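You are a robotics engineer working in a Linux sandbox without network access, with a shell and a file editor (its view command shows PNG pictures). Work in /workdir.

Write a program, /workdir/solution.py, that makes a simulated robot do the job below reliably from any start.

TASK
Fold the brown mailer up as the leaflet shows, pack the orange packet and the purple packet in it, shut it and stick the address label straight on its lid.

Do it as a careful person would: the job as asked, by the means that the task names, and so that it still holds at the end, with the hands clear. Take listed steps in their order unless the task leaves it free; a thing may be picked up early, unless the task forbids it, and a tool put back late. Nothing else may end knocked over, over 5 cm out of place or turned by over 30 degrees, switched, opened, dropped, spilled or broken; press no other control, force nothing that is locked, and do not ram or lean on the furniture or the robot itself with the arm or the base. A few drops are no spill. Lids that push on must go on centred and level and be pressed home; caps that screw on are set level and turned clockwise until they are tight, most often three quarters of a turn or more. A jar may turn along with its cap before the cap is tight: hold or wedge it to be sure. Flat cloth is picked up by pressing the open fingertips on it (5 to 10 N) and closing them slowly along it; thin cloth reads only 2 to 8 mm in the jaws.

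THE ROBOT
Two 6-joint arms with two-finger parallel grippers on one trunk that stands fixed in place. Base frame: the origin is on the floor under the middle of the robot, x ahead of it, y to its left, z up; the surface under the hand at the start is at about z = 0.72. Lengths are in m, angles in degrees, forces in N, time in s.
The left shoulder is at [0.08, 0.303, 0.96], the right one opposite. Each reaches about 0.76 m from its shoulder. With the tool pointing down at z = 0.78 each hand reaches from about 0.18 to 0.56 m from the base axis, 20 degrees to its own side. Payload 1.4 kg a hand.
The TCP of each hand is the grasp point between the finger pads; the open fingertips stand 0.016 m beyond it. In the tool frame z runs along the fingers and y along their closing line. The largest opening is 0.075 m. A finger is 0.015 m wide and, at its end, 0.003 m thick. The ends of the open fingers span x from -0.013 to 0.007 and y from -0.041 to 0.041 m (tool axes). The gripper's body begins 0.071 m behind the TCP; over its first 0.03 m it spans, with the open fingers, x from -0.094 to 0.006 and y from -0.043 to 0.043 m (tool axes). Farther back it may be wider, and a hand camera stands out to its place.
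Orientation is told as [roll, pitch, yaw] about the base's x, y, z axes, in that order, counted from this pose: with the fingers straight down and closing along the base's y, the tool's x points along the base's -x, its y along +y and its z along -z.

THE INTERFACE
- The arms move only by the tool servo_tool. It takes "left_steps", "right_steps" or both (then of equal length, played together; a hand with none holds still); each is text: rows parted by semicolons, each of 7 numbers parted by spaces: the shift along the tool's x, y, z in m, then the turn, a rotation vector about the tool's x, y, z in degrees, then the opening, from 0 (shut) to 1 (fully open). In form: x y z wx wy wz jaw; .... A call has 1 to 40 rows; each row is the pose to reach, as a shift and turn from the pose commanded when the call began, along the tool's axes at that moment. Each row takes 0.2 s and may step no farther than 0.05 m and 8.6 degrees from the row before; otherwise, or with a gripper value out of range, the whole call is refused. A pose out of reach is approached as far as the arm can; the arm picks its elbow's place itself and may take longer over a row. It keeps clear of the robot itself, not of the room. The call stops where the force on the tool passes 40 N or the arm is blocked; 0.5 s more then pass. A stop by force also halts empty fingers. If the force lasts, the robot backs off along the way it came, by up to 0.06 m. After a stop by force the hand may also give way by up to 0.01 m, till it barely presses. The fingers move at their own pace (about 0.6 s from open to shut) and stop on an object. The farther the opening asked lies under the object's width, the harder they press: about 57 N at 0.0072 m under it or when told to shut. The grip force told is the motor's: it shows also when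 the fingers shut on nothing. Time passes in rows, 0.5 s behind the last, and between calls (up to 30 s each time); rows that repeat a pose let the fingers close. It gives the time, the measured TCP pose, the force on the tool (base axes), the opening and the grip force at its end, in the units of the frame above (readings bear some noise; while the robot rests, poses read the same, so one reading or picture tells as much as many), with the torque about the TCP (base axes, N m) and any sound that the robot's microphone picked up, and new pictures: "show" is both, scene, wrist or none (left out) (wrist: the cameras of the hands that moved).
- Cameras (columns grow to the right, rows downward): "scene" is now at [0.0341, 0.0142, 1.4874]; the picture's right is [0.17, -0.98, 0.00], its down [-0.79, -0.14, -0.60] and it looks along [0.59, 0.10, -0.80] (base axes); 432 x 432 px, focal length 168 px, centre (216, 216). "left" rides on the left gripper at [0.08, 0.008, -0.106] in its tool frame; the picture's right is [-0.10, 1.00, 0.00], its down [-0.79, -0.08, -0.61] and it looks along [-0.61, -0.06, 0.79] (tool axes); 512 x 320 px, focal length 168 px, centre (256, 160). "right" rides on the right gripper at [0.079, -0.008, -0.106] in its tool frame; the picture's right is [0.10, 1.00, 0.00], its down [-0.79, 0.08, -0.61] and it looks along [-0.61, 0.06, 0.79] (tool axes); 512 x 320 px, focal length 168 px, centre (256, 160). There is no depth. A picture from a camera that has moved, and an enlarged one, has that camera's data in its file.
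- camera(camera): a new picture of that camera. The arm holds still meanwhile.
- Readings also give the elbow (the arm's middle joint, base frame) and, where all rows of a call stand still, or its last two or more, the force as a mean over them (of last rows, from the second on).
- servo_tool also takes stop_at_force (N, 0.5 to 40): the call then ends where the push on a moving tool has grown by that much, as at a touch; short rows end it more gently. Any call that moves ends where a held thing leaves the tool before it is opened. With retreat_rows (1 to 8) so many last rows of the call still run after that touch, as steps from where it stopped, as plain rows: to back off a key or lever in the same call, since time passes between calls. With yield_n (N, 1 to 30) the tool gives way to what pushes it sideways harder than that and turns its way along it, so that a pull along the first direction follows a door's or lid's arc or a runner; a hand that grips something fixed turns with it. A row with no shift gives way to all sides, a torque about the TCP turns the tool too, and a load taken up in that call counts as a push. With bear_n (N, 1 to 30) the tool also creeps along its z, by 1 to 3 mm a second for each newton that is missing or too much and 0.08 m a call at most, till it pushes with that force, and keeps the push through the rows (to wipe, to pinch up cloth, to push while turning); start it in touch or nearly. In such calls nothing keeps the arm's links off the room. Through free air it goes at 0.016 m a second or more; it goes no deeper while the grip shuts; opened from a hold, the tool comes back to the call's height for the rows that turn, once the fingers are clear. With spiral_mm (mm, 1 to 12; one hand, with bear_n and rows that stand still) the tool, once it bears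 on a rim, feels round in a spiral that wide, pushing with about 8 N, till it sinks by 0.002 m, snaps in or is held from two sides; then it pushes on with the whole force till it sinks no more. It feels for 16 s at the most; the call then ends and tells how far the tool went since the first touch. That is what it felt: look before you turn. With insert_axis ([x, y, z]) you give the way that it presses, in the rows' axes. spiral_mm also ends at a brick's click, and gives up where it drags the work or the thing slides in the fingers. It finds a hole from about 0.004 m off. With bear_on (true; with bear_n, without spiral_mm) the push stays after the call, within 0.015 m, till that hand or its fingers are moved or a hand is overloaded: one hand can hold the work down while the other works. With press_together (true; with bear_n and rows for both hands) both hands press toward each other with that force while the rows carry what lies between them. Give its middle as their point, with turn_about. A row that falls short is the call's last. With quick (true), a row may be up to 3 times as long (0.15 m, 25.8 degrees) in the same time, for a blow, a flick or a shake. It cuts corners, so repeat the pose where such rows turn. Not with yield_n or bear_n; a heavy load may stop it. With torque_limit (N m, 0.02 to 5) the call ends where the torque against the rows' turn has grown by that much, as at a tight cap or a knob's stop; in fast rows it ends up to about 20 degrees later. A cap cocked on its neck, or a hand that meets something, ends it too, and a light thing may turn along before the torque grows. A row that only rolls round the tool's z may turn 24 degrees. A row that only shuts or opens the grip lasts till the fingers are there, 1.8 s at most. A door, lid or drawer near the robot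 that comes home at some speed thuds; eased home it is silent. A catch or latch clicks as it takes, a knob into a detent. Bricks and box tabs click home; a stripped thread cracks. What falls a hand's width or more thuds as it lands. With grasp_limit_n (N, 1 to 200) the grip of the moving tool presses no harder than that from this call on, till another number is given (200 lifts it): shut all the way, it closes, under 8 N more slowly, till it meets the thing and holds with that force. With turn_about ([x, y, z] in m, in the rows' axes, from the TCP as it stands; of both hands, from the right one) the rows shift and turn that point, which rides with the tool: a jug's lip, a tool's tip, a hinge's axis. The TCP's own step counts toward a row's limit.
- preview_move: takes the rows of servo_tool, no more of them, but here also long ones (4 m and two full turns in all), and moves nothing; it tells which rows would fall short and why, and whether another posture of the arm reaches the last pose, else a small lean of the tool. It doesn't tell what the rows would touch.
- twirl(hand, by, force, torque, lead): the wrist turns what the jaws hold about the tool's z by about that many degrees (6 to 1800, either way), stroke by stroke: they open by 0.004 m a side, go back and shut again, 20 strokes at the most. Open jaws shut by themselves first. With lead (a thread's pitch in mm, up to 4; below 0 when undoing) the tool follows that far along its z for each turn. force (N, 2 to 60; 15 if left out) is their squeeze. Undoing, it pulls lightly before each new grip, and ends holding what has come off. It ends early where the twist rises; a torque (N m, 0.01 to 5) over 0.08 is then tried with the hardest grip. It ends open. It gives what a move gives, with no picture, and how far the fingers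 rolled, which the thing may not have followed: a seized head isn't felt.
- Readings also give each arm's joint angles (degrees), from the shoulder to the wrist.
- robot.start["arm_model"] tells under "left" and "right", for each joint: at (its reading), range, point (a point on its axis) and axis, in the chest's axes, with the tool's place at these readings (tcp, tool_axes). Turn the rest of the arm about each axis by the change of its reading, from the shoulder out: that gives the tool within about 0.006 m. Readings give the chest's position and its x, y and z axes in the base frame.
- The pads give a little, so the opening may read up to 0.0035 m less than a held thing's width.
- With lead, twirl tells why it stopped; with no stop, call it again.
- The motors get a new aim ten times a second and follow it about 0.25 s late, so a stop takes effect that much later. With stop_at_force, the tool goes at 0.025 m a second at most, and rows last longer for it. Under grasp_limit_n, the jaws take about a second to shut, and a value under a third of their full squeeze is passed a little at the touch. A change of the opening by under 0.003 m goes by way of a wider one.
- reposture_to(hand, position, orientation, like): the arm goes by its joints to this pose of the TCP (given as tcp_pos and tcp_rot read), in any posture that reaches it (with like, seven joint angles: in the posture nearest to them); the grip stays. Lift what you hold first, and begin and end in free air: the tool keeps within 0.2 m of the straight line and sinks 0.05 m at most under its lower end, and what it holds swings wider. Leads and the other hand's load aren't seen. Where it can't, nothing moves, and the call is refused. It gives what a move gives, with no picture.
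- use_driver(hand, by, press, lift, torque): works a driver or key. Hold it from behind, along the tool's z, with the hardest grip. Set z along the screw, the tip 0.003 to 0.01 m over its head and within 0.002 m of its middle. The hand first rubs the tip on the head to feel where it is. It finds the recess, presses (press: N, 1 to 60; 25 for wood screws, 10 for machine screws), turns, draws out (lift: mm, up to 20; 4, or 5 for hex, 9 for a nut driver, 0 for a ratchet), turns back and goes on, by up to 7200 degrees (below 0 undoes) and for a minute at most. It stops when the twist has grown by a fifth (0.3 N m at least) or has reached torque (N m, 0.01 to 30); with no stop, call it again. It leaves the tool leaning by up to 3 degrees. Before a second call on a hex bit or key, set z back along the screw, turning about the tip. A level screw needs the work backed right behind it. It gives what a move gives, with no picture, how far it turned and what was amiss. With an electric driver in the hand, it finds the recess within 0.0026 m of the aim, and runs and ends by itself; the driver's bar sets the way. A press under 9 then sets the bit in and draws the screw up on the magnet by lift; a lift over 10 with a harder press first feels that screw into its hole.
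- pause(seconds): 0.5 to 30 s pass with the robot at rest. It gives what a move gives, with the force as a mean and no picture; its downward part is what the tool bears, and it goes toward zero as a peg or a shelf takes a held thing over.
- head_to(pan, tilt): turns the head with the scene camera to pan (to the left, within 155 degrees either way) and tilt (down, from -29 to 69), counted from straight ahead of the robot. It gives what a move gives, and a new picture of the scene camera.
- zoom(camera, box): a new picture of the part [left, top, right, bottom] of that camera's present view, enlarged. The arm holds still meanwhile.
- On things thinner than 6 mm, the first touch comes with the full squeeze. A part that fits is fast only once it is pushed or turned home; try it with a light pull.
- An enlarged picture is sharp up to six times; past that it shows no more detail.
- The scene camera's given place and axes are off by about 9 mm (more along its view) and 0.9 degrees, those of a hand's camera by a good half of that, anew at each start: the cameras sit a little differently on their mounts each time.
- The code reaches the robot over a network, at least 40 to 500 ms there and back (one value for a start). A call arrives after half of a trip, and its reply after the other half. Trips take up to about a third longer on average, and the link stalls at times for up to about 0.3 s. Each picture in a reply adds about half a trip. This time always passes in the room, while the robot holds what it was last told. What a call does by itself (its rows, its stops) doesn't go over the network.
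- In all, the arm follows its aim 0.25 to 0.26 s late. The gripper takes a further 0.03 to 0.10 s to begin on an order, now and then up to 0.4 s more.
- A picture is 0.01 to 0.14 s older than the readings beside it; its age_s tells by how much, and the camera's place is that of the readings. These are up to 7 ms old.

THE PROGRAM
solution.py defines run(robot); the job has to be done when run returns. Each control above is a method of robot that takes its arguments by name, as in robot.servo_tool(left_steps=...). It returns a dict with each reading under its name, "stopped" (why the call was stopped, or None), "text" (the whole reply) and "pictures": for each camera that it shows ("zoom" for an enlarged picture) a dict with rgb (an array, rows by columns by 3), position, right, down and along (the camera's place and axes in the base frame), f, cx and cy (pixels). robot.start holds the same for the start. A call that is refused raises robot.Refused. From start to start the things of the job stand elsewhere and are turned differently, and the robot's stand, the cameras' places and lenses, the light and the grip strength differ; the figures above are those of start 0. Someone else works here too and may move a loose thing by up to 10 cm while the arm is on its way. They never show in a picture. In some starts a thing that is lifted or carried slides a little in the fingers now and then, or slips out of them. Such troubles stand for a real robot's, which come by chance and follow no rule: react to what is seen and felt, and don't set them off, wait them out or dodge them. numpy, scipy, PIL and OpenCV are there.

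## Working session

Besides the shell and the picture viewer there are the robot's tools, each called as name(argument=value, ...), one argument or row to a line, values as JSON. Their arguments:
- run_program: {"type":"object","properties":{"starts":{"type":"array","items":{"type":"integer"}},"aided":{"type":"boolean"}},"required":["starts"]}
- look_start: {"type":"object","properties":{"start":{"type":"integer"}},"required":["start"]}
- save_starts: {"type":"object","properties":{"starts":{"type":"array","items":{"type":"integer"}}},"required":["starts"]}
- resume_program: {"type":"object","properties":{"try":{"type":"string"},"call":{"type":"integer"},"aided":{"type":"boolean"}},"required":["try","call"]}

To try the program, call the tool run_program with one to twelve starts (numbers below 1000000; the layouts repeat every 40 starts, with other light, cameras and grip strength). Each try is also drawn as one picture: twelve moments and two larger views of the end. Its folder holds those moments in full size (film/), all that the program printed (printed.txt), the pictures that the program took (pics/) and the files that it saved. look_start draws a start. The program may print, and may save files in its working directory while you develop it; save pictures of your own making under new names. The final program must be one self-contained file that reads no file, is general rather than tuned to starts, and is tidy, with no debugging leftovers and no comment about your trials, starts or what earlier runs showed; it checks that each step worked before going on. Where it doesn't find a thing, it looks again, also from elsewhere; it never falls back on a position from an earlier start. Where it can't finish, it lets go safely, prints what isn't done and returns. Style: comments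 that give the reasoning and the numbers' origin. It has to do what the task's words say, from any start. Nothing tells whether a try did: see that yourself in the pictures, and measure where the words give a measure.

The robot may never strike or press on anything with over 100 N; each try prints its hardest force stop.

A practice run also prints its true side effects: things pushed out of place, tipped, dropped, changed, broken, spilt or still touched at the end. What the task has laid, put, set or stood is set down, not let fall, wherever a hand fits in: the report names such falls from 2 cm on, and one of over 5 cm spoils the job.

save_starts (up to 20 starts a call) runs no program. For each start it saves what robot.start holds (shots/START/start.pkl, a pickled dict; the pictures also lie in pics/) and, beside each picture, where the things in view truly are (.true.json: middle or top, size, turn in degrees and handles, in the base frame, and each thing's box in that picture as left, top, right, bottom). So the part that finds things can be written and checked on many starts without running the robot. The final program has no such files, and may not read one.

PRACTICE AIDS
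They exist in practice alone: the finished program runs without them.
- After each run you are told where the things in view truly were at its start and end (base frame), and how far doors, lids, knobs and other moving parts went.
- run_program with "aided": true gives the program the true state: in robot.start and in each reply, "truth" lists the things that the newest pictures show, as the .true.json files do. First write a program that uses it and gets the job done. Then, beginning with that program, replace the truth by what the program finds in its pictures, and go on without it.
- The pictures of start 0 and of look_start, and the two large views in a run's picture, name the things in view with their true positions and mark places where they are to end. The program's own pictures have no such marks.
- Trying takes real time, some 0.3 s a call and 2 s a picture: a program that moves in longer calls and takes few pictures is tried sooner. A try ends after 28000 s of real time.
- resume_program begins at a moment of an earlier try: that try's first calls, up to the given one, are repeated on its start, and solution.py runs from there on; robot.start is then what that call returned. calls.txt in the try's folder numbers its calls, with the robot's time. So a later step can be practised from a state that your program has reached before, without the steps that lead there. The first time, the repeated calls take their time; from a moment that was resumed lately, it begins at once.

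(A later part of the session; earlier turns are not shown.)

```bash
cd /workdir; cat src/20_kinematics.py src/30_vision.py src/40_blank.py src/60_calibrate.py src/65_things.py
```

```text
# -------------------------------------------------------------- kinematics
# Link lengths are those of robot.start["arm_model"]. Hand poses are those of the
# fingertips, 16 mm beyond the TCP, since all folding is done with the tips.

TCP_TO_TIP = Pose((0, 0, 16))
WRIST_TO_TIP = np.array([44.0, 0, 182.3])
TOOL_AT_ZERO = np.array([[0, 0, 1], [0, 1, 0], [-1, 0, 0.0]])
FINGERS_DOWN = np.diag([-1.0, 1, -1])
UPPER_ARM, FOREARM, FOREARM_RISE = 264.0, np.hypot(245, 60), atan2(60, 245)
JOINT_LOW = np.array([-140, -88, -72, -88, -88, -118])
JOINT_HIGH = np.array([140, 118, 85, 88, 88, 118])
SIDE = {"left": 1, "right": -1}


def arm_base(hand):
    return np.array([60.0, 300 * SIDE[hand], 960])


def forward(hand, q):
    """Tip pose for six joint angles (counted alike for both arms)."""
    pitch = q[1] + q[2] + q[3]
    wrist = (20 * X + ry(q[1]) @ (0, 0, UPPER_ARM) + ry(q[1] + q[2]) @ (245, 0, 60)
             + ry(pitch) @ (74, 0, 0))
    R = rz(q[0]) @ ry(pitch) @ rz(q[4]) @ rx(q[5]) @ TOOL_AT_ZERO
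    return Pose(arm_base(hand) + rz(q[0]) @ wrist + R @ WRIST_TO_TIP, R)


def inverse(hand, tip):
    """Joint angles, elbow up, for a tip pose. Beyond reach the elbow comes out past its limit."""
    wrist = tip.p - tip.R @ WRIST_TO_TIP - arm_base(hand)
    pan = atan2(wrist[1], wrist[0])
    M = rz(-pan) @ tip.R @ TOOL_AT_ZERO.T
    pitch = 90 + wrap(atan2(-M[2, 0], M[0, 0]) - 90)
    sway = np.degrees(np.arcsin(np.clip(M[1, 0], -1, 1)))
    roll = atan2(-M[1, 2], M[1, 1])
    out, _, up = rz(-pan) @ wrist - 20 * X - ry(pitch) @ (74, 0, 0)
    bend = np.degrees(np.arccos(np.clip(
        (out ** 2 + up ** 2 - UPPER_ARM ** 2 - FOREARM ** 2) / (2 * UPPER_ARM * FOREARM), -1, 1)))
    shoulder = atan2(out, up) - atan2(FOREARM * sin(bend), UPPER_ARM + FOREARM * cos(bend))
    elbow = bend - 90 + FOREARM_RISE
    return np.array([pan, shoulder, elbow, pitch - shoulder - elbow, sway, roll])


def joint_room(hand, tip):
    """Degrees that the joint nearest its limit has left; negative when out of reach."""
    q = inverse(hand, tip)
    return min((q - JOINT_LOW).min(), (JOINT_HIGH - q).min())


JOINT_STIFFNESS = np.array([220, 220, 220, 15, 15, 10.0])      # N m per radian, measured by pushing


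def levers(hand, q):
    """How far the tips move for each joint's turn, in mm per radian."""
    here = forward(hand, q).p
    return np.array([forward(hand, q + nudge).p - here for nudge in 0.01 * np.eye(6)]) / np.radians(0.01)


def give(hand, tip):
    """The matrix that takes a force on the tips to the way they yield, in mm per N."""
    arms = levers(hand, inverse(hand, tip))
    return arms.T / JOINT_STIFFNESS @ arms * MM


def pushing(hand, tip, force):
    """The pose to command so that the soft joints leave the tips at `tip`, pushing with `force` N."""
    q = inverse(hand, tip)
    return forward(hand, q + np.degrees(levers(hand, q) @ force * MM / JOINT_STIFFNESS))


# ---------------------------------------------------------------- pictures

# Colours as (log red/green, log green/blue). The light's brightness drops out of these, and its
# cast shifts them all alike, so that the mat can serve as the grey card.
MAT_TINT, CARD_TINT = np.array([(-0.20, 0.12), (0.15, 0.23)])


class Picture:
    """A picture with its pinhole camera; `pose` may be replaced by a calibrated one."""

    def __init__(self, data):
        self.rgb = np.asarray(data["rgb"], np.float32)
        axes = np.column_stack([data["right"], data["down"], data["along"]])
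        self.pose = Pose(np.array(data["position"]) / MM, Rotation.from_matrix(axes).as_matrix())
        self.f = data["f"]
        self.centre = np.array([data["cx"], data["cy"]]) - 0.5
        self.smooth = gaussian_filter(self.rgb, (0.7, 0.7, 0))
        red, green, _ = np.moveaxis(self.smooth, -1, 0)
        # Card is redder and the mat greener than grey, however bright the light is.
        self.redness = (red - green) / (red + green + 10)

    @cached_property
    def tint(self):
        light = np.log(self.smooth + 4)
        tint = light[..., :2] - light[..., 1:]
        # The mat is the greenest thing in view; its tint is the peak near the greenest pixels.
        few = tint[self.smooth[..., 1] > 40][::7]
        greenness = few @ (-1, 0.5)
        mat = np.median(few[greenness > np.percentile(greenness, 88)], 0)
        for _ in range(3):
            mat = np.median(few[np.argsort(np.linalg.norm(few - mat, axis=1))[:len(few) // 8]], 0)
        return (tint - mat + MAT_TINT).astype(np.float32)

    @cached_property
    def card(self):
        """1 where there is card, -1 where there is mat, 0 where something else is in the way."""
        way = CARD_TINT - MAT_TINT
        share = (self.tint - MAT_TINT) @ way / (way @ way)
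        off = (self.tint - MAT_TINT) @ unit((-way[1], way[0]))
        # Card in full light runs into the top of the red range and turns yellow.
        share[(self.smooth[..., 0] > 250) & (off > -0.085)] = 1
        return (np.clip(4 * share - 2, -1, 1) * (off > -0.085) * (off < 0.17) * (share < 1.8)).astype(np.float32)

    @cached_property
    def amid_card(self):
        return (gaussian_filter(self.card, 2) > 0.8).astype(np.float32)

    @cached_property
    def slopes(self):
        return np.stack(np.gradient(np.log(self.smooth[..., 1] + 4))[::-1], -1)

    @cached_property
    def fluting(self):
        """Near 1 on the card's cut edges, whose flutes change in brightness in every direction."""
        dx, dy = np.moveaxis(self.slopes, -1, 0)
        xx, xy, yy = (gaussian_filter(product, 1.5) for product in (dx * dx, dx * dy, dy * dy))
        least = np.maximum((xx + yy) / 2 - np.hypot((xx - yy) / 2, xy), 0)
        return least / (least + 0.05 ** 2) * (gaussian_filter(abs(self.card), 3) > 0.6)

    def project(self, points, pose=None):
        seen = (pose or self.pose).inverse() @ points
        return seen[..., :2] / np.maximum(seen[..., 2:], 1) * self.f + self.centre

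    def rays(self, pixels):
        flat = (np.asarray(pixels, float) - self.centre) / self.f
        return np.concatenate([flat, np.ones_like(flat[..., :1])], -1) @ self.pose.R.T

    def on_level(self, pixels, z):
        rays = self.rays(pixels)
        return self.pose.p + rays * (z - self.pose.p[2]) / rays[..., 2:]

    def holds(self, pixels, margin=3):
        size = np.array(self.rgb.shape[1::-1])
        return ((pixels >= margin) & (pixels < size - 1 - margin)).all(-1)

    def from_above(self, image, frame, xs, ys, z=0):
        """`image` resampled on a grid in a plane of `frame`; rows follow ys, columns xs."""
        gx, gy = np.meshgrid(xs, ys)
        pixels = self.project(frame @ np.stack([gx, gy, np.full(gx.shape, z)], -1))
        return cv2.remap(image, pixels.astype(np.float32), None, cv2.INTER_LINEAR, borderMode=cv2.BORDER_REPLICATE)


def sample(image, pixels):
    if image.ndim == 3:
        return np.stack([sample(image[..., c], pixels) for c in range(image.shape[2])], -1)
    return map_coordinates(image, [pixels[..., 1], pixels[..., 0]], order=1, mode="nearest")


def match_outline(picture, likeness, outline, heights, middle, reach, cell, yaws):
    """The pose, within `reach` of `middle`, in which `likeness` is most above that around the
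    outline, and by how much. A solid thing fills its outline at each of its `heights`."""
    half = int((np.linalg.norm(outline, axis=1).max() + 14) / cell)
    xs, ys = (at + cell * np.arange(-half - int(by / cell), half + int(by / cell) + 1) for at, by in zip(middle, reach))
    view = np.min([picture.from_above(likeness.astype(np.float32), on_table(0, 0, 0), xs, ys, z) for z in heights], 0)
    band = np.ones((int(12 / cell) | 1,) * 2)
    view = cv2.morphologyEx(view, cv2.MORPH_CLOSE, band)        # wipes out print
    best = (-np.inf,)
    for yaw in yaws:
        shape = np.zeros((2 * half + 1,) * 2, np.float32)
        cv2.fillPoly(shape, [np.rint(16 * (outline @ rz(yaw)[:2, :2].T / cell + half)).astype(np.int32)], 1, shift=4)
        ring = cv2.dilate(shape, band, iterations=2) - shape
        contrast = cv2.matchTemplate(view, shape / shape.sum() - ring / ring.sum(), cv2.TM_CCORR)
        _, score, _, (column, row) = cv2.minMaxLoc(contrast)
        best = max(best, (score, xs[column + half], ys[row + half], yaw))
    return on_table(*best[1:]), best[0]


def points_along(lines, spacing, inset=0.0):
    """Points on polylines, kept `inset` from each corner, and the lines' directions there."""
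    points, directions = [], []
    for line in lines:
        for a, b in zip(np.array(line, float), np.array(line[1:], float)):
            length = np.linalg.norm(b - a)
            if length > 2 * inset:
                for s in np.linspace(inset, length - inset, max(2, int(length / spacing))):
                    points.append(a + (b - a) * s / length)
                    directions.append((b - a) / length)
    return np.array(points), np.array(directions)


def edge_in_picture(picture, points, directions, pose=None):
    """Pixels of points on edges, and the unit normals of those edges in the picture."""
    pixels = picture.project(points, pose)
    along = unit(picture.project(points + 0.1 * directions, pose) - pixels + 1e-12)
    return pixels, np.stack([-along[..., 1], along[..., 0]], -1)


# Outline of one open finger as its hand's camera sees it, in the fingertips' frame.
FINGER_OUTLINE = np.array([(3.2, 50.2, -33.3), (4.2, 46.1, -25.9), (4.8, 40.9, 1.2), (6, 37.5, -1),
                           (-6, 38.1, 1.5), (-32.5, 39.4, -23)])


def camera_shift_from_fingers(pictures, mount):
    """How far a hand's camera sits from its given mount, by where it sees the open fingers."""
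    points, directions = points_along([FINGER_OUTLINE, FINGER_OUTLINE * (1, -1, 1)], 1.0, 0.3)
    _, normals = edge_in_picture(pictures[0], points, directions, mount)
    best = np.zeros(3)
    for step, count in ((1.5, 12), (0.5, 4), (0.15, 4)):
        ticks = np.arange(-count, count + 1) * step
        shifts = best + np.stack(np.meshgrid(ticks, ticks, ticks[::2]), -1).reshape(-1, 3) @ mount.R.T
        pixels = pictures[0].project(points - shifts[:, None], mount).astype(np.float32)
        across = (normals * max(step, 1)).astype(np.float32)
        score = 0
        for picture in pictures:
            one, other = (cv2.remap(picture.smooth, pixels + s * across, None, cv2.INTER_LINEAR)
                          for s in (1, -1))
            score = score + np.sqrt(np.linalg.norm(one - other, axis=-1)).mean(1)
        best = shifts[score.argmax()]
    return best


# --------------------------------------------------------------- the blank
# The mailer's frame: origin on the table under the middle of its floor, x toward the
# right wall, y toward the lid. Sizes are measured on pictures of the flat blank.

CARD = 3.0
SLOT = [(74.3, 16.5), (74.3, 38.5), (78.7, 38.5), (78.7, 16.5), (74.3, 16.5)]
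# Cut edges of the right half, with the card to their left. The narrow slits are left out.
HALF_OUTLINE = [
    [(10, -107), (80, -107)], [(80, -105.2), (102, -103.7), (127.8, -90), (127.8, -59)],
    [(128, -54), (138.2, -54)], [(138.2, -50), (197.7, -47), (197.7, -38)],
    [(197.7, -17), (197.7, 17)], [(197.7, 38), (197.7, 47), (138.2, 50)], [(138.2, 54), (128, 54)],
    [(127.8, 59), (127.8, 90), (102, 103.7), (80, 105.2)], [(117.5, 153), (117.5, 186), (72, 202.5)],
    [(67, 211), (67, 235)], [(45, 257.7), (0, 257.7)],
    SLOT, [(x, -y) for x, y in SLOT[::-1]]]
BLANK_EDGES = ([[(x, y, CARD / 2) for x, y in line] for line in HALF_OUTLINE]
               + [[(-x, y, CARD / 2) for x, y in line[::-1]] for line in HALF_OUTLINE])
BLANK_SHAPE = both_halves([
    (80, -107), (102, -104), (128, -90), (128, -54), (138, -54), (198, -47), (198, 47), (138, 54), (128, 54),
    (128, 90), (102, 104), (76, 108), (98, 124), (117.5, 153), (117.5, 186), (72, 203), (67, 240), (50, 258)])


def search_blank(picture):
    """Rough pose of the flat blank, and how well (up to 1) its shape matches there."""
    return match_outline(picture, picture.card > 0, BLANK_SHAPE, (0,), WORK_MIDDLE, WORK_REACH, 4, range(0, 360, 4))


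def find_cut_edges(picture, points, directions, pose, reach):
    """Where, within `reach` pixels of each expected edge point, card gives way to the mat."""
    pixels, normals = edge_in_picture(picture, points, directions, pose)
    offsets = np.arange(-reach - 2, reach + 2.01, 0.25)
    probes = pixels[:, None] + normals[:, None] * offsets[:, None]
    red, redness = sample(picture.smooth[..., 0], probes), sample(picture.redness, probes)
    inside = picture.holds(pixels)
    if inside.sum() < 20:
        return pixels, normals, np.zeros(len(pixels), bool)
    mat, card = np.percentile(redness[inside], [10, 85])
    step = ((red[:, 5:-11] - red[:, 11:-5]) * (redness[:, :-16] > 0.3 * mat + 0.7 * card)
            * (np.minimum(redness[:, 16:], redness[:, 12:-4]) < 0.4 * mat + 0.6 * card))
    found = pixels + normals * offsets[8:-8][step.argmax(1)][:, None]
    return found, normals, inside & (step.max(1) > 8)


def camera_from_edges(picture, pose, edges=BLANK_EDGES, reaches=(25, 15, 8, 4, 3)):
    """The camera's pose in the mailer's frame, refined from `pose`, and how many points fit."""
    points, directions = points_along(edges, 2.5, 2)
    fitting = 0
    for reach in reaches:
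        found, normals, good = find_cut_edges(picture, points, directions, pose, reach)
        if good.sum() < 20:
            return pose, 0

        def moved(v):
            return Pose(pose.p + v[:3], turn(v[3:]) @ pose.R)

        def misses(v):
            return ((picture.project(points[good], moved(v)) - found[good]) * normals[good]).sum(1)

        fit = least_squares(misses, np.zeros(6), loss="cauchy", f_scale=reach / 6)
        pose, fitting = moved(fit.x), int((abs(fit.fun) < 1).sum())
    return pose, fitting


# ------------------------------------------------------------- calibration

def calibration_views(hand, blank):
    """Poses over the blank that differ enough in roll and lean to tell the joints' errors apart."""
    toward = blank @ (0, 50, 0) - arm_base(hand)
    ahead = atan2(toward[1], toward[0])
    reach = min(np.hypot(*toward[:2]) - 20, 410)
    spot = arm_base(hand) * (1, 1, 0) + (reach * cos(ahead), reach * sin(ahead), TABLE_Z + 110)
    return [hand_at(spot, ahead + SIDE[hand] * roll, lean, ahead + SIDE[hand] * side)
            for roll, lean, side in ((50, 0, 0), (0, 25, 180), (-55, 0, 0), (-10, 25, -110), (20, 25, 110))]


def calibrate(rig, blank):
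    """Find the joints' and hand cameras' errors, with the flat blank as the target."""
    views, shifts = [], {}
    for hand, arm in rig.arms.items():
        pictures, guess = [], blank
        for pose in calibration_views(hand, blank):
            rig.move(40, rest=1, **{hand: (pose, FULL_OPENING)})
            picture = rig.hand_picture(hand)
            pictures.append(picture)
            seen, fitting = camera_from_edges(picture, guess.inverse() @ picture.pose)
            if fitting > 150:
                guess = picture.pose @ seen.inverse()
                views.append((hand, inverse(hand, rig.read(hand)), seen))
        shifts[hand] = camera_shift_from_fingers(pictures, arm.mount)
        rig.park(hand)

    def unpack(v):
        arms = {hand: (part[:6], Pose(rig.arms[hand].mount.p + part[6:9], turn(part[9:]) @ rig.arms[hand].mount.R))
                for hand, part in zip(HANDS, v[3:].reshape(2, 12))}
        return on_table(*(v[:3] + (*blank.p[:2], blank.yaw))), arms

    def misses(v):
        target, arms = unpack(v)
        out = []
        for hand, q, seen in views:
            miss = (target @ seen).inverse() @ forward(hand, q + arms[hand][0]) @ arms[hand][1]
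            out += [miss.p, turn_vector(miss.R) / 0.25]
        for hand, part in zip(HANDS, v[3:].reshape(2, 12)):
            # The fingers fix where the tips lie in the camera's frame, best across its view.
            tips = arms[hand][1].inverse().p - rig.arms[hand].mount.shifted(shifts[hand]).inverse().p
            out += [part[:6] / 1.5, part[9:] / 0.4, tips / (0.3, 0.3, 1.0)]
        return np.concatenate(out)

    fit = least_squares(misses, np.zeros(27), loss="soft_l1", f_scale=2)
    blank, arms = unpack(fit.x)
    for hand, arm in rig.arms.items():
        arm.offsets, arm.mount = arms[hand]
    return blank


def see_blank(rig):
    """The scene camera's pose in the frame of the flat blank."""
    for attempt in attempts(4, "the flat mailer is not to be seen"):
        rig.aim_head(pan=(0, 0, 20, -20)[attempt])
        blank, _ = search_blank(rig.table_picture())
        picture = rig.head_picture(blank @ np.insert(BLANK_SHAPE, 2, 0, 1), 40)
        seen, fitting = camera_from_edges(picture, blank.inverse() @ picture.pose)
        if fitting > 200:
            return blank, seen


def find_bearings(rig):
    """Bring arms and cameras into one frame; returns the blank's pose in it."""
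    rig.park(*HANDS)
    blank, seen = see_blank(rig)
    for _ in attempts(3, "the mailer does not lie still"):
        calibrated, earlier = calibrate(rig, blank), blank
        blank, seen = see_blank(rig)
        if np.linalg.norm(blank.p - earlier.p) < 9 and abs(wrap(blank.yaw - earlier.yaw)) < 5:
            rig.head = calibrated @ seen
            return calibrated


# ------------------------------------------------------ what is on the table

PACKET = np.array([92.0, 48, 16])
PACKET_SHAPE, LABEL_SHAPE = rectangle(-46, 46, -24, 24), rectangle(-30, 30, -35, 35)
PACKET_TINTS = {"orange": np.array([0.55, 1.2]), "purple": np.array([0.6, -0.95])}
FEEDER_HEIGHT = 75.0


def coloured(picture, colour):
    tint = PACKET_TINTS[colour]
    return np.clip(5 * (picture.tint @ tint / (tint @ tint) - 0.42), 0, 1)


def white(picture):
    """Near 1 for the brightest colourless things in view."""
    blue = picture.smooth[..., 2]
    plain = (np.linalg.norm(picture.tint, axis=-1) < 0.14) | (blue > 235)
    return plain * np.clip(3 * blue / np.percentile(blue, 99.5) - 1.4, 0, 1)


def find(rig, what, likeness, outline, heights, near=None):
    """The pose of a flat oblong thing: from near where it was last seen, or else from a look over
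    the whole table, then with the hands out of the way, and last through the hands' cameras."""
    for view in ("near", "scene", "clear", *HANDS):
        if view == "clear":
            rig.park(*HANDS)
        if view != "near":
            picture = rig.hand_picture(view) if view in HANDS else rig.table_picture()
            near, _ = match_outline(picture, likeness(picture), outline, heights, WORK_MIDDLE, WORK_REACH, 4, range(0, 180, 12))
        if near is not None:
            if view not in HANDS:
                picture = rig.head_picture(near @ (0, 0, heights[-1]), 140)
            pose, contrast = match_outline(picture, likeness(picture), outline, heights, near.p, (15, 15), 0.7,
                                           near.yaw + np.arange(-15, 16))
            if contrast > 0.8:
                return pose
    raise Failed(f"the {what} is not to be seen")


def find_packet(rig, colour, near=None):
    return find(rig, colour + " packet", lambda picture: coloured(picture, colour), PACKET_SHAPE, (0, PACKET[2]), near)


def find_label(rig, near=None):
    """The label on its feeder, which gives it out toward the robot."""
    label = find(rig, "label", white, LABEL_SHAPE, (FEEDER_HEIGHT,), near)
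    return on_table(*label.p[:2], wrap(label.yaw + 90, 180) - 90)


class Table:
    """A map of the table in cells of 5 mm; rows follow y and columns x."""

    CELL = 5
    x, y = np.meshgrid(np.arange(60, 900, CELL), np.arange(-620, 620, CELL))

    def __init__(self, picture, loose):
        """`loose` holds the outlines of the job's own things; all else that is not mat has to stay as it is."""
        mat = picture.from_above(picture.card, on_table(0, 0, 0), self.x[0], self.y[:, 0]) < -0.3
        mat = cv2.morphologyEx(mat.astype(np.uint8), cv2.MORPH_OPEN, np.ones((3, 3)))
        rows = mat.any(1) & (abs(self.y[:, 0]) < 380)
        self.edge = np.percentile(self.x[0, mat[rows].argmax(1)], 25) - self.CELL / 2
        taken = (mat == 0) & (self.x > self.edge + 10) & (self.area(loose, 20) == 0)
        taken = cv2.morphologyEx(taken.astype(np.float32), cv2.MORPH_OPEN, np.ones((3, 3)))
        self.taken = np.maximum(taken, self.x < 140)        # the robot's stand

    def area(self, outlines, margin=0, origin=None, shape=None):
        origin = (self.x[0, 0], self.y[0, 0]) if origin is None else origin
        cells = np.zeros(shape or self.x.shape, np.float32)
        for outline in outlines:
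            cv2.fillPoly(cells, [np.rint((outline - origin) / self.CELL).astype(np.int32)], 1)
        return cv2.dilate(cells, cv2.getStructuringElement(cv2.MORPH_ELLIPSE, (2 * margin // self.CELL + 1,) * 2))

    def overlap(self, cells, outlines, margin=0):
        """For each place of the outlines' origin, how many square mm of `cells` they cover."""
        kernel = self.area(outlines, margin, np.full(2, -70 * self.CELL), (141, 141))
        return cv2.filter2D(cells.astype(np.float32), -1, kernel, borderType=cv2.BORDER_REPLICATE) * self.CELL ** 2

    def distance(self, point):
        return np.hypot(self.x - point[0], self.y - point[1])

    def cheapest(self, cost):
        return np.array([self.x.flat[cost.argmin()], self.y.flat[cost.argmin()], TABLE_Z])

    def card_on_mat(self, picture):
        """picture.card without the table's wooden rim and whatever else looks like card beside the mat."""
        pixels = np.moveaxis(np.indices(picture.card.shape)[::-1], 0, -1)
        cells = (picture.on_level(pixels, TABLE_Z)[..., :2] - (self.x[0, 0], self.y[0, 0])) / self.CELL
        beside = np.maximum(cv2.dilate(self.taken, np.ones((3, 3))), self.x < self.edge + 7)
        return np.where(sample(beside, cells) > 0.5, np.minimum(picture.card, 0), picture.card)


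def outline_at(pose, outline):
    return outline @ pose.R[:2, :2].T + pose.p[:2]
```

```bash
cd /workdir; cat src/45_panels.py src/71_placing.py src/90_job.py
```

```text
# -------------------------------------------------- the mailer as it is folded

# Every panel of the right half or the middle: its parent, a point of its crease on the flat
# blank, and the direction (degrees from x) in which it lies from that crease.
CREASES = {"front": ("floor", (0, -52.5), -90), "back": ("floor", (0, 52.5), 90),
           "lid": ("back", (0, 107.2), 90), "tuck": ("lid", (0, 209.2), 90),
           "front ear": ("front", (80, 0), 0), "back ear": ("back", (80, 0), 0), "wing": ("lid", (72, 0), 0),
           "outer": ("floor", (83.2, 0), 0), "top": ("outer", (138.2, 0), 0), "inner": ("top", (145.1, 0), 0)}
EAR = [(80, 55.7), (127.8, 59), (127.8, 90), (102, 103.7), (80, 105.2)]
# Their corners, anticlockwise, and which of the sides after these corners are cut, not creased.
OUTLINES = {"floor": (rectangle(-83, 83, -52.5, 52.5), ()),
            "front": (rectangle(-80, 80, -107.2, -52.5), (0,)),
            "back": (rectangle(-80, 80, 52.5, 107.2), ()),
            "lid": (rectangle(-72, 72, 107.2, 209.2), ()),
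            "tuck": ([(-67, 209.2), (67, 209.2), (67, 236), (61, 251), (45, 257.7), (-45, 257.7), (-61, 251),
                      (-67, 236)], range(1, 8)),
            "front ear": ([(x, -y) for x, y in EAR[::-1]], range(4)),
            "back ear": (EAR, range(4)),
            "wing": ([(72, 110), (85, 114), (98, 124), (111, 138), (117.5, 153), (117.5, 186), (72, 202.5)], range(6)),
            "outer": (rectangle(83.2, 138.2, -54, 54), (0, 2)),
            "top": (rectangle(138.2, 145.1, -50, 50), (0, 2)),
            "inner": ([(145.1, -50), (197.7, -47), (197.7, 47), (145.1, 50)], range(3))}
MIDDLE = ("floor", "front", "back", "lid", "tuck")
# All 17 panels by name, as (kind, side), the floor first and parents before their children.
PANELS = ({kind: (kind, "right") for kind in MIDDLE}
          | {f"{side} {kind}": (kind, side) for side in HANDS for kind in CREASES if kind not in MIDDLE})
FOLDS = list(PANELS)[1:]


def panel_name(kind, side):
    return kind if kind in MIDDLE else f"{side} {kind}"


PARENT = {name: panel_name(CREASES[kind][0], side) for name, (kind, side) in PANELS.items() if name in FOLDS}


def crease(kind, angle):
    _, point, direction = CREASES[kind]
    hinge = np.array([*point, CARD / 2])
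    R = turn(angle * np.array([sin(direction), -cos(direction), 0]))
    return Pose(hinge - R @ hinge, R)


def folded(kind, angles):
    """Takes points of a panel from the flat blank to where the creases' `angles` put them."""
    return Pose() if kind == "floor" else folded(CREASES[kind][0], angles) @ crease(kind, angles.get(kind, 0))


class Rim:
    """A panel's corners on both faces, and points round it in the middle of the card's thickness."""

    def __init__(self, outline, cut):
        corners = np.array([(x, y, CARD / 2) for x, y in outline])
        sides = [points_along([side], 5, 2) for side in zip(corners, np.roll(corners, -1, 0))]
        self.points, self.directions = map(np.vstack, zip(*sides))
        self.cut = np.concatenate([np.full(len(points), index in cut) for index, (points, _) in enumerate(sides)])
        self.corners = np.vstack([corners + face * CARD / 2 * Z for face in (-1, 1)])
        self.outward = np.cross(unit(np.roll(corners, -1, 0) - corners), Z)
        self.bounds = (self.outward * corners).sum(1)


RIMS = [Rim(*OUTLINES[kind]) for kind, _ in PANELS.values()]
CUT = np.concatenate([rim.cut for rim in RIMS])


class Shape:
    """The mailer in the base frame, from x, y, yaw and the angles of FOLDS."""

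    def __init__(self, state):
        self.state = np.array(state, float)
        self.angles = dict(zip(FOLDS, self.state[3:]))
        self.box = on_table(*self.state[:3])
        poses = {"floor": self.box}
        for name in FOLDS:
            kind, side = PANELS[name]
            mirror = Pose(R=np.diag([-SIDE[side] if PARENT[name] in MIDDLE else 1, 1, 1]))
            poses[name] = poses[PARENT[name]] @ mirror @ crease(kind, self.angles[name])
        self.panels = list(zip(poses.values(), RIMS))

    def rim(self, face=0.0):
        """All rim points, moved toward the card's inner (1) or outer (-1) face."""
        return np.vstack([pose @ (rim.points + face * CARD / 2 * Z) for pose, rim in self.panels])

    def rim_directions(self, outward=False):
        return np.vstack([(np.cross(rim.directions, Z) if outward else rim.directions) @ pose.R.T
                          for pose, rim in self.panels])

    def silhouette(self, picture):
        mask = np.zeros(picture.rgb.shape[:2], np.uint8)
        for pose, rim in self.panels:
            corners = np.rint(16 * picture.project(pose @ rim.corners)).astype(np.int32)
            cv2.fillConvexPoly(mask, cv2.convexHull(corners), 1, shift=4)
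        return mask

    def hides(self, points, eye):
        hidden = np.zeros(len(points), bool)
        for pose, rim in self.panels:
            ends, start = (points - pose.p) @ pose.R, (eye - pose.p) @ pose.R
            behind = (ends[:, 2] - CARD / 2) / (ends[:, 2] - start[2])
            through = ends + behind[:, None] * (start - ends)
            hidden |= (behind > 0.003) & (behind < 1) & (through @ rim.outward.T < rim.bounds).all(1)
        return hidden


class Fit:
    """Finds the Shape that a picture shows, by its silhouette on the mat and by its cut edges."""

    def __init__(self, picture, card, expected, spread):
        self.picture, self.card, self.expected, self.spread = picture, card, expected, spread

    def cut_edges(self, shape, offsets):
        """The cut edges in view: their rim points, pixels and normals, and how much the
        picture looks like such an edge at `offsets` pixels from them."""
        picture, points = self.picture, shape.rim()
        index = np.flatnonzero(CUT)[~shape.hides(points[CUT], picture.pose.p)]
        pixels, normals = edge_in_picture(picture, points[index], shape.rim_directions()[index])
        probes = pixels[:, None] + normals[:, None] * np.array(offsets)[:, None]
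        facing = (shape.rim_directions(True)[index] * unit(picture.pose.p - points[index])).sum(1, keepdims=True)
        # An edge whose flutes face away shows only as a step in brightness between card and card.
        step = abs((sample(picture.slopes, probes) * normals[:, None]).sum(-1))
        step = 0.5 * step / (step + 0.05) * (sample(picture.amid_card, probes) > 0.5) * (points[index, 2:] > TABLE_Z + 10)
        return index, pixels, normals, np.where(facing > 0.3, sample(picture.fluting, probes), step)

    def score(self, state):
        shape = Shape(state)
        _, pixels, _, likeness = self.cut_edges(shape, (-1.5, 0, 1.5))
        # A rim point that fits counts like 15 pixels of the silhouette.
        return (cv2.sumElems(self.card * shape.silhouette(self.picture))[0]
                + 15 * ((likeness.max(1) - 0.2) * abs(sample(self.picture.card, pixels))).sum()
                - 15 * np.log1p(((state - self.expected) / self.spread) ** 2).sum())

    def scan(self, state, index, changes):
        return max((state + change * np.eye(len(state))[index] for change in changes), key=self.score)

    def outline(self, shape, face, offsets):
        """Like cut_edges, for the points of one face that lie on the silhouette's border."""
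        pixels, normals = edge_in_picture(self.picture, shape.rim(face), shape.rim_directions())
        mask = shape.silhouette(self.picture).astype(np.float32)
        normals *= np.where(sample(mask, pixels + 2 * normals) > 0.5, -1, 1)[:, None]
        farther = ((pixels - self.picture.project(shape.rim())) * normals).sum(1) > 0
        index = np.flatnonzero(farther & self.picture.holds(pixels)
                               & (sample(mask, pixels + 2 * normals) + sample(mask, pixels + 5 * normals) < 0.5))
        inside, outside = (sample(self.card, pixels[index, None] + normals[index, None] * (offsets + shift)[:, None])
                           for shift in (-1, 1))
        return index, pixels[index], normals[index], np.clip(np.minimum(inside, -outside), 0, 1)

    def refine(self, state, reaches):
        """Gauss-Newton steps that draw the rim onto the edges found within each reach, in pixels."""
        for reach in reaches:
            shape, offsets = Shape(state), np.arange(-reach, reach + 0.1, 0.5)
            pixels = self.picture.project(shape.rim())
            moves = np.stack([self.picture.project(Shape(state + nudge).rim()) - pixels
                              for nudge in 0.1 * np.eye(len(state))], -1) / 0.1
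            index, _, normals, likeness = map(np.concatenate, zip(
                self.cut_edges(shape, offsets), self.outline(shape, 1, offsets), self.outline(shape, -1, offsets)))
            best = offsets[(likeness * (1 - 0.3 * abs(offsets) / reach)).argmax(1)]
            peak = likeness ** 3 * (abs(offsets - best[:, None]) < 3) + 1e-9
            found, strength = peak @ offsets / peak.sum(1), likeness.max(1)
            rates, change = np.einsum("ij,ijk->ik", normals, moves[index]), np.zeros(len(state))
            for _ in range(4):
                # Neighbouring points share their errors, so each counts for little.
                weights = 0.3 * strength * (strength > 0.2) / (1 + ((found - rates @ change) / (reach / 4)) ** 2)
                pull = 1 / (self.spread ** 2 + (state - self.expected) ** 2)
                knowledge = rates.T * weights @ rates + np.diag(pull)
                change = np.linalg.solve(knowledge, rates.T @ (weights * found) + pull * (self.expected - state))
            state = state + np.clip(change, -15, 15)
        self.doubt = np.sqrt(np.diag(np.linalg.inv(knowledge)))
        return state

    def misfit(self, state):
        """The share of the silhouette that card and mat contradict, its border left out."""
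        mask = Shape(state).silhouette(self.picture)
        inner, outer = (change(mask, np.ones((7, 7))) > 0 for change in (cv2.erode, cv2.dilate))
        return ((inner & (self.card < -0.9)).sum() + (~outer & (self.card > 0.9)).sum()) / (mask.sum() + 1)

    def shifted(self, state):
        """The state with the mailer slid and turned to where its silhouette fits best."""
        options, card = [], np.pad(self.card[::3, ::3], 50)
        for change in range(-30, 31, 5):
            turned = state + change * np.eye(len(state))[2]
            mask = Shape(turned).silhouette(self.picture)[::3, ::3].astype(np.float32)
            corner = cv2.minMaxLoc(cv2.matchTemplate(card, mask, cv2.TM_CCORR))[3]
            middle = self.picture.project(np.array([*state[:2], TABLE_Z + 30])) + 3 * (np.array(corner) - 50)
            options.append(np.r_[self.picture.on_level(middle, TABLE_Z + 30)[:2], turned[2:]])
        return max(options, key=self.score)

    def solve(self, likely, before):
        """Start from what is likely; failing that, from how it was, and then from anywhere near."""
        results = []
        for start, moved in ((likely, False), (before, False), (likely, True), (before, True)):
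            state = self.shifted(start) if moved else start
            for index in np.flatnonzero(self.spread > 15):
                state = self.scan(state, index, range(-60, 61, 5))
            state = self.refine(state, (14, 10, 6))
            for index in 3 + np.flatnonzero(self.spread[3:] > 1):
                state = self.scan(state, index, range(-96, 97, 6) if self.spread[index] > 15 else range(-32, 33, 8))
            state = self.refine(state, (6, 4, 4))
            results.append((self.score(state), state, self.doubt))
            if self.misfit(state) < 0.006:
                break
        _, state, self.doubt = max(results, key=lambda result: result[0])
        return state


# ------------------------------------------------- laying the mailer ready
# All folds are within reach of both arms only when the front wall faces the robot, and the
# floor's middle is 360 to 400 mm ahead of it.

BLANK_MIDDLE = np.array([0, 45.0, 0])
# Around the mailer, the hands and their cameras come lower than a packet and than the feeder here:
LOW_ROOM = both_halves([(160, -150), (160, -65), (222, -65), (222, 150), (150, 230), (80, 268)])
HIGH_ROOM = both_halves([(265, -150), (295, -110), (295, 45), (268, 135), (238, 220), (150, 268)])


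def work_place(table, packets):
    """Where the blank is best folded."""
    # The finger that lifts the front wall must come down either well on the table or well off it.
    ahead = max(382, table.edge + 125) if table.edge < 275 else np.clip(382, table.edge + 62, table.edge + 88)
    turned = Pose(R=rz(-93))
    on_packets = table.overlap(table.area([outline_at(packet, PACKET_SHAPE) for packet in packets]), [outline_at(turned, LOW_ROOM)])
    cost = (0.1 * table.overlap(table.taken, [outline_at(turned, HIGH_ROOM)]) + 6 * (on_packets > 50) + 0.001 * on_packets
            + ((table.x - ahead) / 3) ** 2 + ((table.y - 30) / 22) ** 2)
    return Pose(table.cheapest(cost), turned.R)


def sweep(yaw, by):
    """The outlines of the blank as it turns about its middle."""
    return [outline_at(Pose(R=rz(yaw + part)), BLANK_SHAPE - BLANK_MIDDLE[:2]) for part in np.linspace(0, by, 25)]


def turning_place(table, blank, home, packets):
    """Where the blank's middle has room for the turn that is left, and that turn."""
    short, options = wrap(home.yaw - blank.yaw), []
    for by in (short, short - 360 * np.sign(short))[:1 + (abs(short) > 140)]:
        outlines = sweep(blank.yaw, by)
        cost = (0.3 * table.overlap(table.taken, outlines, 15) + 0.006 * table.overlap(table.x < table.edge, outlines)
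                + 0.05 * table.overlap(table.area([outline_at(packet, PACKET_SHAPE) for packet in packets]), outlines, 10)
                + 0.5 * table.distance(blank @ BLANK_MIDDLE) + 0.4 * table.distance(home @ BLANK_MIDDLE) + abs(by))
        options.append((cost.min(), by, table.cheapest(cost)))
    return min(options)[:0:-1]


def pressing_at(hand, point):
    """A hand that presses on a point of the table; far out it leans toward its shoulder."""
    way = point - arm_base(hand)
    ahead, far = atan2(way[1], way[0]), np.interp(np.hypot(*way[:2]), (370, 600), (0, 1))
    return hand_at(point, ahead + SIDE[hand] * 70 * far, 36 * far, ahead + 180)


def drag(rig, paths):
    """Press with shut fingertips, and take what lies under them along each hand's path. The tips
    grip it with a friction of 1, the table with 0.4, and the joints need 2.5 N to move at all."""
    rig.move(30, **{hand: [(path[0].shifted(z * Z), 0) for z in (90, 10)] for hand, path in paths.items()})
    rig.move(5, **{hand: [path[0], pushing(hand, path[0].shifted(-4 * Z), -4 * Z)] for hand, path in paths.items()})
    ways = {hand: unit(np.gradient([pose.p for pose in path], axis=0) + 1e-9) for hand, path in paths.items()}
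    rig.move(10, rest=1, **{hand: [pushing(hand, pose.shifted(-4 * Z), 4.5 * way - 4 * Z) for pose, way in zip(path, ways[hand])]
                            for hand, path in paths.items()})
    rig.move(15, **{hand: [rig.tip(hand).shifted(z * Z) for z in (2, 90)] for hand in paths})


def stroke_on_blank(table, blank, middle, by):
    """Both hands' paths that bring the flat blank as far toward `middle` and the turn `by` as one hold allows."""
    start = blank @ Pose(BLANK_MIDDLE)
    poses = [start.toward(Pose(middle, rz(blank.yaw + by)), share) @ Pose(-BLANK_MIDDLE) for share in np.linspace(0, 1, 9)]
    spots = [(0, 225), (0, 170), (0, -80), *both_halves([(165, 0), (115, 0), (100, -78), (100, 78), (92, 165)])]
    tracks = [np.array([pose @ (*spot, CARD) for pose in poses]) for spot in spots]
    options = []
    for left, right in permutations(tracks, 2):
        reach = np.array([np.linalg.norm((track - arm_base(hand))[:, :2], axis=1) for hand, track in zip(HANDS, (left, right))])
        room = np.min([left[:, 1] - right[:, 1] - 170, np.linalg.norm(left - right, axis=1) - 225, 570 - reach.max(0),
                       reach.min(0) - 220, np.minimum(left[:, 0], right[:, 0]) - max(table.edge + 20, 270)], 0)
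        count = np.argmin(np.r_[room > 0, False])
        options.append((count, room[:count + 1].min(), left, right))
    count, _, *best = max(options, key=lambda option: option[:2])
    return {hand: [pressing_at(hand, point) for point in track[:max(count, 3)]] for hand, track in zip(HANDS, best)}


def slide_packet(rig, packet, goal):
    """Draw a packet to `goal` under the fingertips, which reach farther than the jaws."""
    hand = min(HANDS, key=lambda hand: np.linalg.norm(packet.p - arm_base(hand)))
    spot = packet @ (*np.clip(packet.R.T @ (goal - packet.p), -1, 1)[:2] * (10, 4), PACKET[2] + 2)
    path = []
    for share in np.linspace(0, 1, 4):
        point = spot + share * (goal - packet.p)
        way = point - arm_base(hand)
        ahead, lean = atan2(way[1], way[0]), np.interp(np.hypot(*way[:2]), (400, 650), (0, 45))
        path.append(hand_at(point, ahead + SIDE[hand] * 80, lean, ahead + 180))
    drag(rig, {hand: path})
    rig.park(hand)


def clear_packets(rig, table, packets, needed):
    """Slide the packets out of the outlines `needed`, to the nearest free places within reach."""
    for _ in range(5):
        cells = {colour: table.area([outline_at(packet, PACKET_SHAPE)]) for colour, packet in packets.items()}
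        in_way = [colour for colour in packets if (cells[colour] * table.area(needed)).sum() > 8]
        if not in_way:
            return
        colour = max(in_way, key=lambda colour: abs(packets[colour].p[1]))
        packet, other = packets[colour], sum(cells.values()) - cells[colour]
        shape = [outline_at(Pose(R=packet.R), PACKET_SHAPE)]
        reach = np.minimum(*(table.distance(arm_base(hand)) for hand in HANDS))
        cost = (0.3 * table.overlap(table.taken + other + (table.x < table.edge), shape, 20)
                + 0.3 * table.overlap(table.area(needed), shape, 12) + table.distance(packet.p)
                + 2 * np.maximum(reach - 580, 0) + 2 * np.maximum(260 - reach, 0))
        slide_packet(rig, packet, table.cheapest(cost))
        packets |= {colour: find_packet(rig, colour) for colour in packets}


def is_at(box, home, within):
    return abs(box.p[0] - home.p[0]) < within and abs(box.p[1] - home.p[1]) < 1.5 * within and abs(wrap(box.yaw - home.yaw)) < within / 2


def lay_ready(bench):
    """Turn and slide the flat blank to where it is folded."""
    rig, table, packets = bench.rig, bench.table, bench.packets
    bench.home = home = work_place(table, packets.values())
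    for attempt in attempts(16, "the mailer does not slide into place"):
        middle, by = turning_place(table, bench.box, home, packets.values())
        clear_packets(rig, table, packets, [outline_at(home, LOW_ROOM), outline_at(bench.box, BLANK_SHAPE)])
        if is_at(bench.box, home, 6 + attempt / 2):
            return
        if abs(by) < 20:
            middle = home @ BLANK_MIDDLE
        elif np.linalg.norm(middle - bench.box @ BLANK_MIDDLE) > 35:
            by = 0
        paths = stroke_on_blank(table, bench.box, middle, np.clip(by, -70, 70))
        drag(rig, paths)
        rig.park(*HANDS)
        bench.box, _ = search_blank(rig.table_picture())
        bench.look()
        packets |= {colour: find_packet(rig, colour, packet) for colour, packet in packets.items()}


def square_up(bench, within=10):
    """Slide the partly folded mailer back to its place, by its flat sides or by the tops of its side walls."""
    for _ in range(3):
        if is_at(bench.box, bench.home, within):
            return
        paths = {}
        for hand in HANDS:
            bench.let_go(hand)
            spot = (Pose((79, -15, 57), stance(180, 22, -16)) if bench.side(hand)["outer"] > 80
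                    else Pose((114, -5, CARD), stance(180, 22, -8)))
            paths[hand] = [bench.box.toward(bench.home, share) @ bench.mirrored(hand, spot) for share in (0, 0.5, 1)]
        drag(bench.rig, paths)
        bench.box = bench.home
        bench.go({hand: [ASIDE] for hand in HANDS})
        bench.look()


# ----------------------------------------------------------------- the job

def survey(bench):
    rig = bench.rig
    bench.box = find_bearings(rig)
    bench.packets = {colour: find_packet(rig, colour) for colour in PACKET_TINTS}
    loose = [outline_at(packet, PACKET_SHAPE) for packet in bench.packets.values()]
    bench.table = Table(rig.table_picture(), loose + [outline_at(bench.box, BLANK_SHAPE)])


def recentre(bench):
    """The tray needs less room than the blank did, so it can go where the lid is easiest to reach."""
    bench.home = on_table(max(382, bench.table.edge + 62), np.clip(bench.box.p[1], 5, 55), -92)
    square_up(bench, 12)


STEPS = [("find the things", survey),
         ("lay the mailer ready", lay_ready),
         ("raise the front wall", raise_front_wall),
         ("lift the back wall", break_back_crease),
         ("raise the back wall", raise_back_wall),
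         ("square the mailer up", square_up),
         ("turn the right ears in", turn_ears, "right"),
         ("turn the left ears in", turn_ears, "left"),
         ("raise the left wall", raise_side, "left"),
         ("roll the left wall over", roll_side, "left"),
         ("raise the right wall", raise_side, "right"),
         ("roll the right wall over", roll_side, "right"),
         ("square the tray up", recentre),
         ("fold the right wing", fold_wing, "right"),
         ("fold the left wing", fold_wing, "left"),
         ("pack the orange packet", pack, "orange", 0),
         ("pack the purple packet", pack, "purple", 1),
         ("shut the lid", shut_mailer),
         ("stick the label on", stick_label)]


def run(robot):
    bench = Bench(Rig(robot))
    for done, (_, step, *arguments) in enumerate(STEPS):
        try:
            step(bench, *arguments)
        except (Failed, robot.Refused) as trouble:
            print(f"Stopped because {trouble}. Not done: " + ", ".join(name for name, *_ in STEPS[done:]))
            return
```

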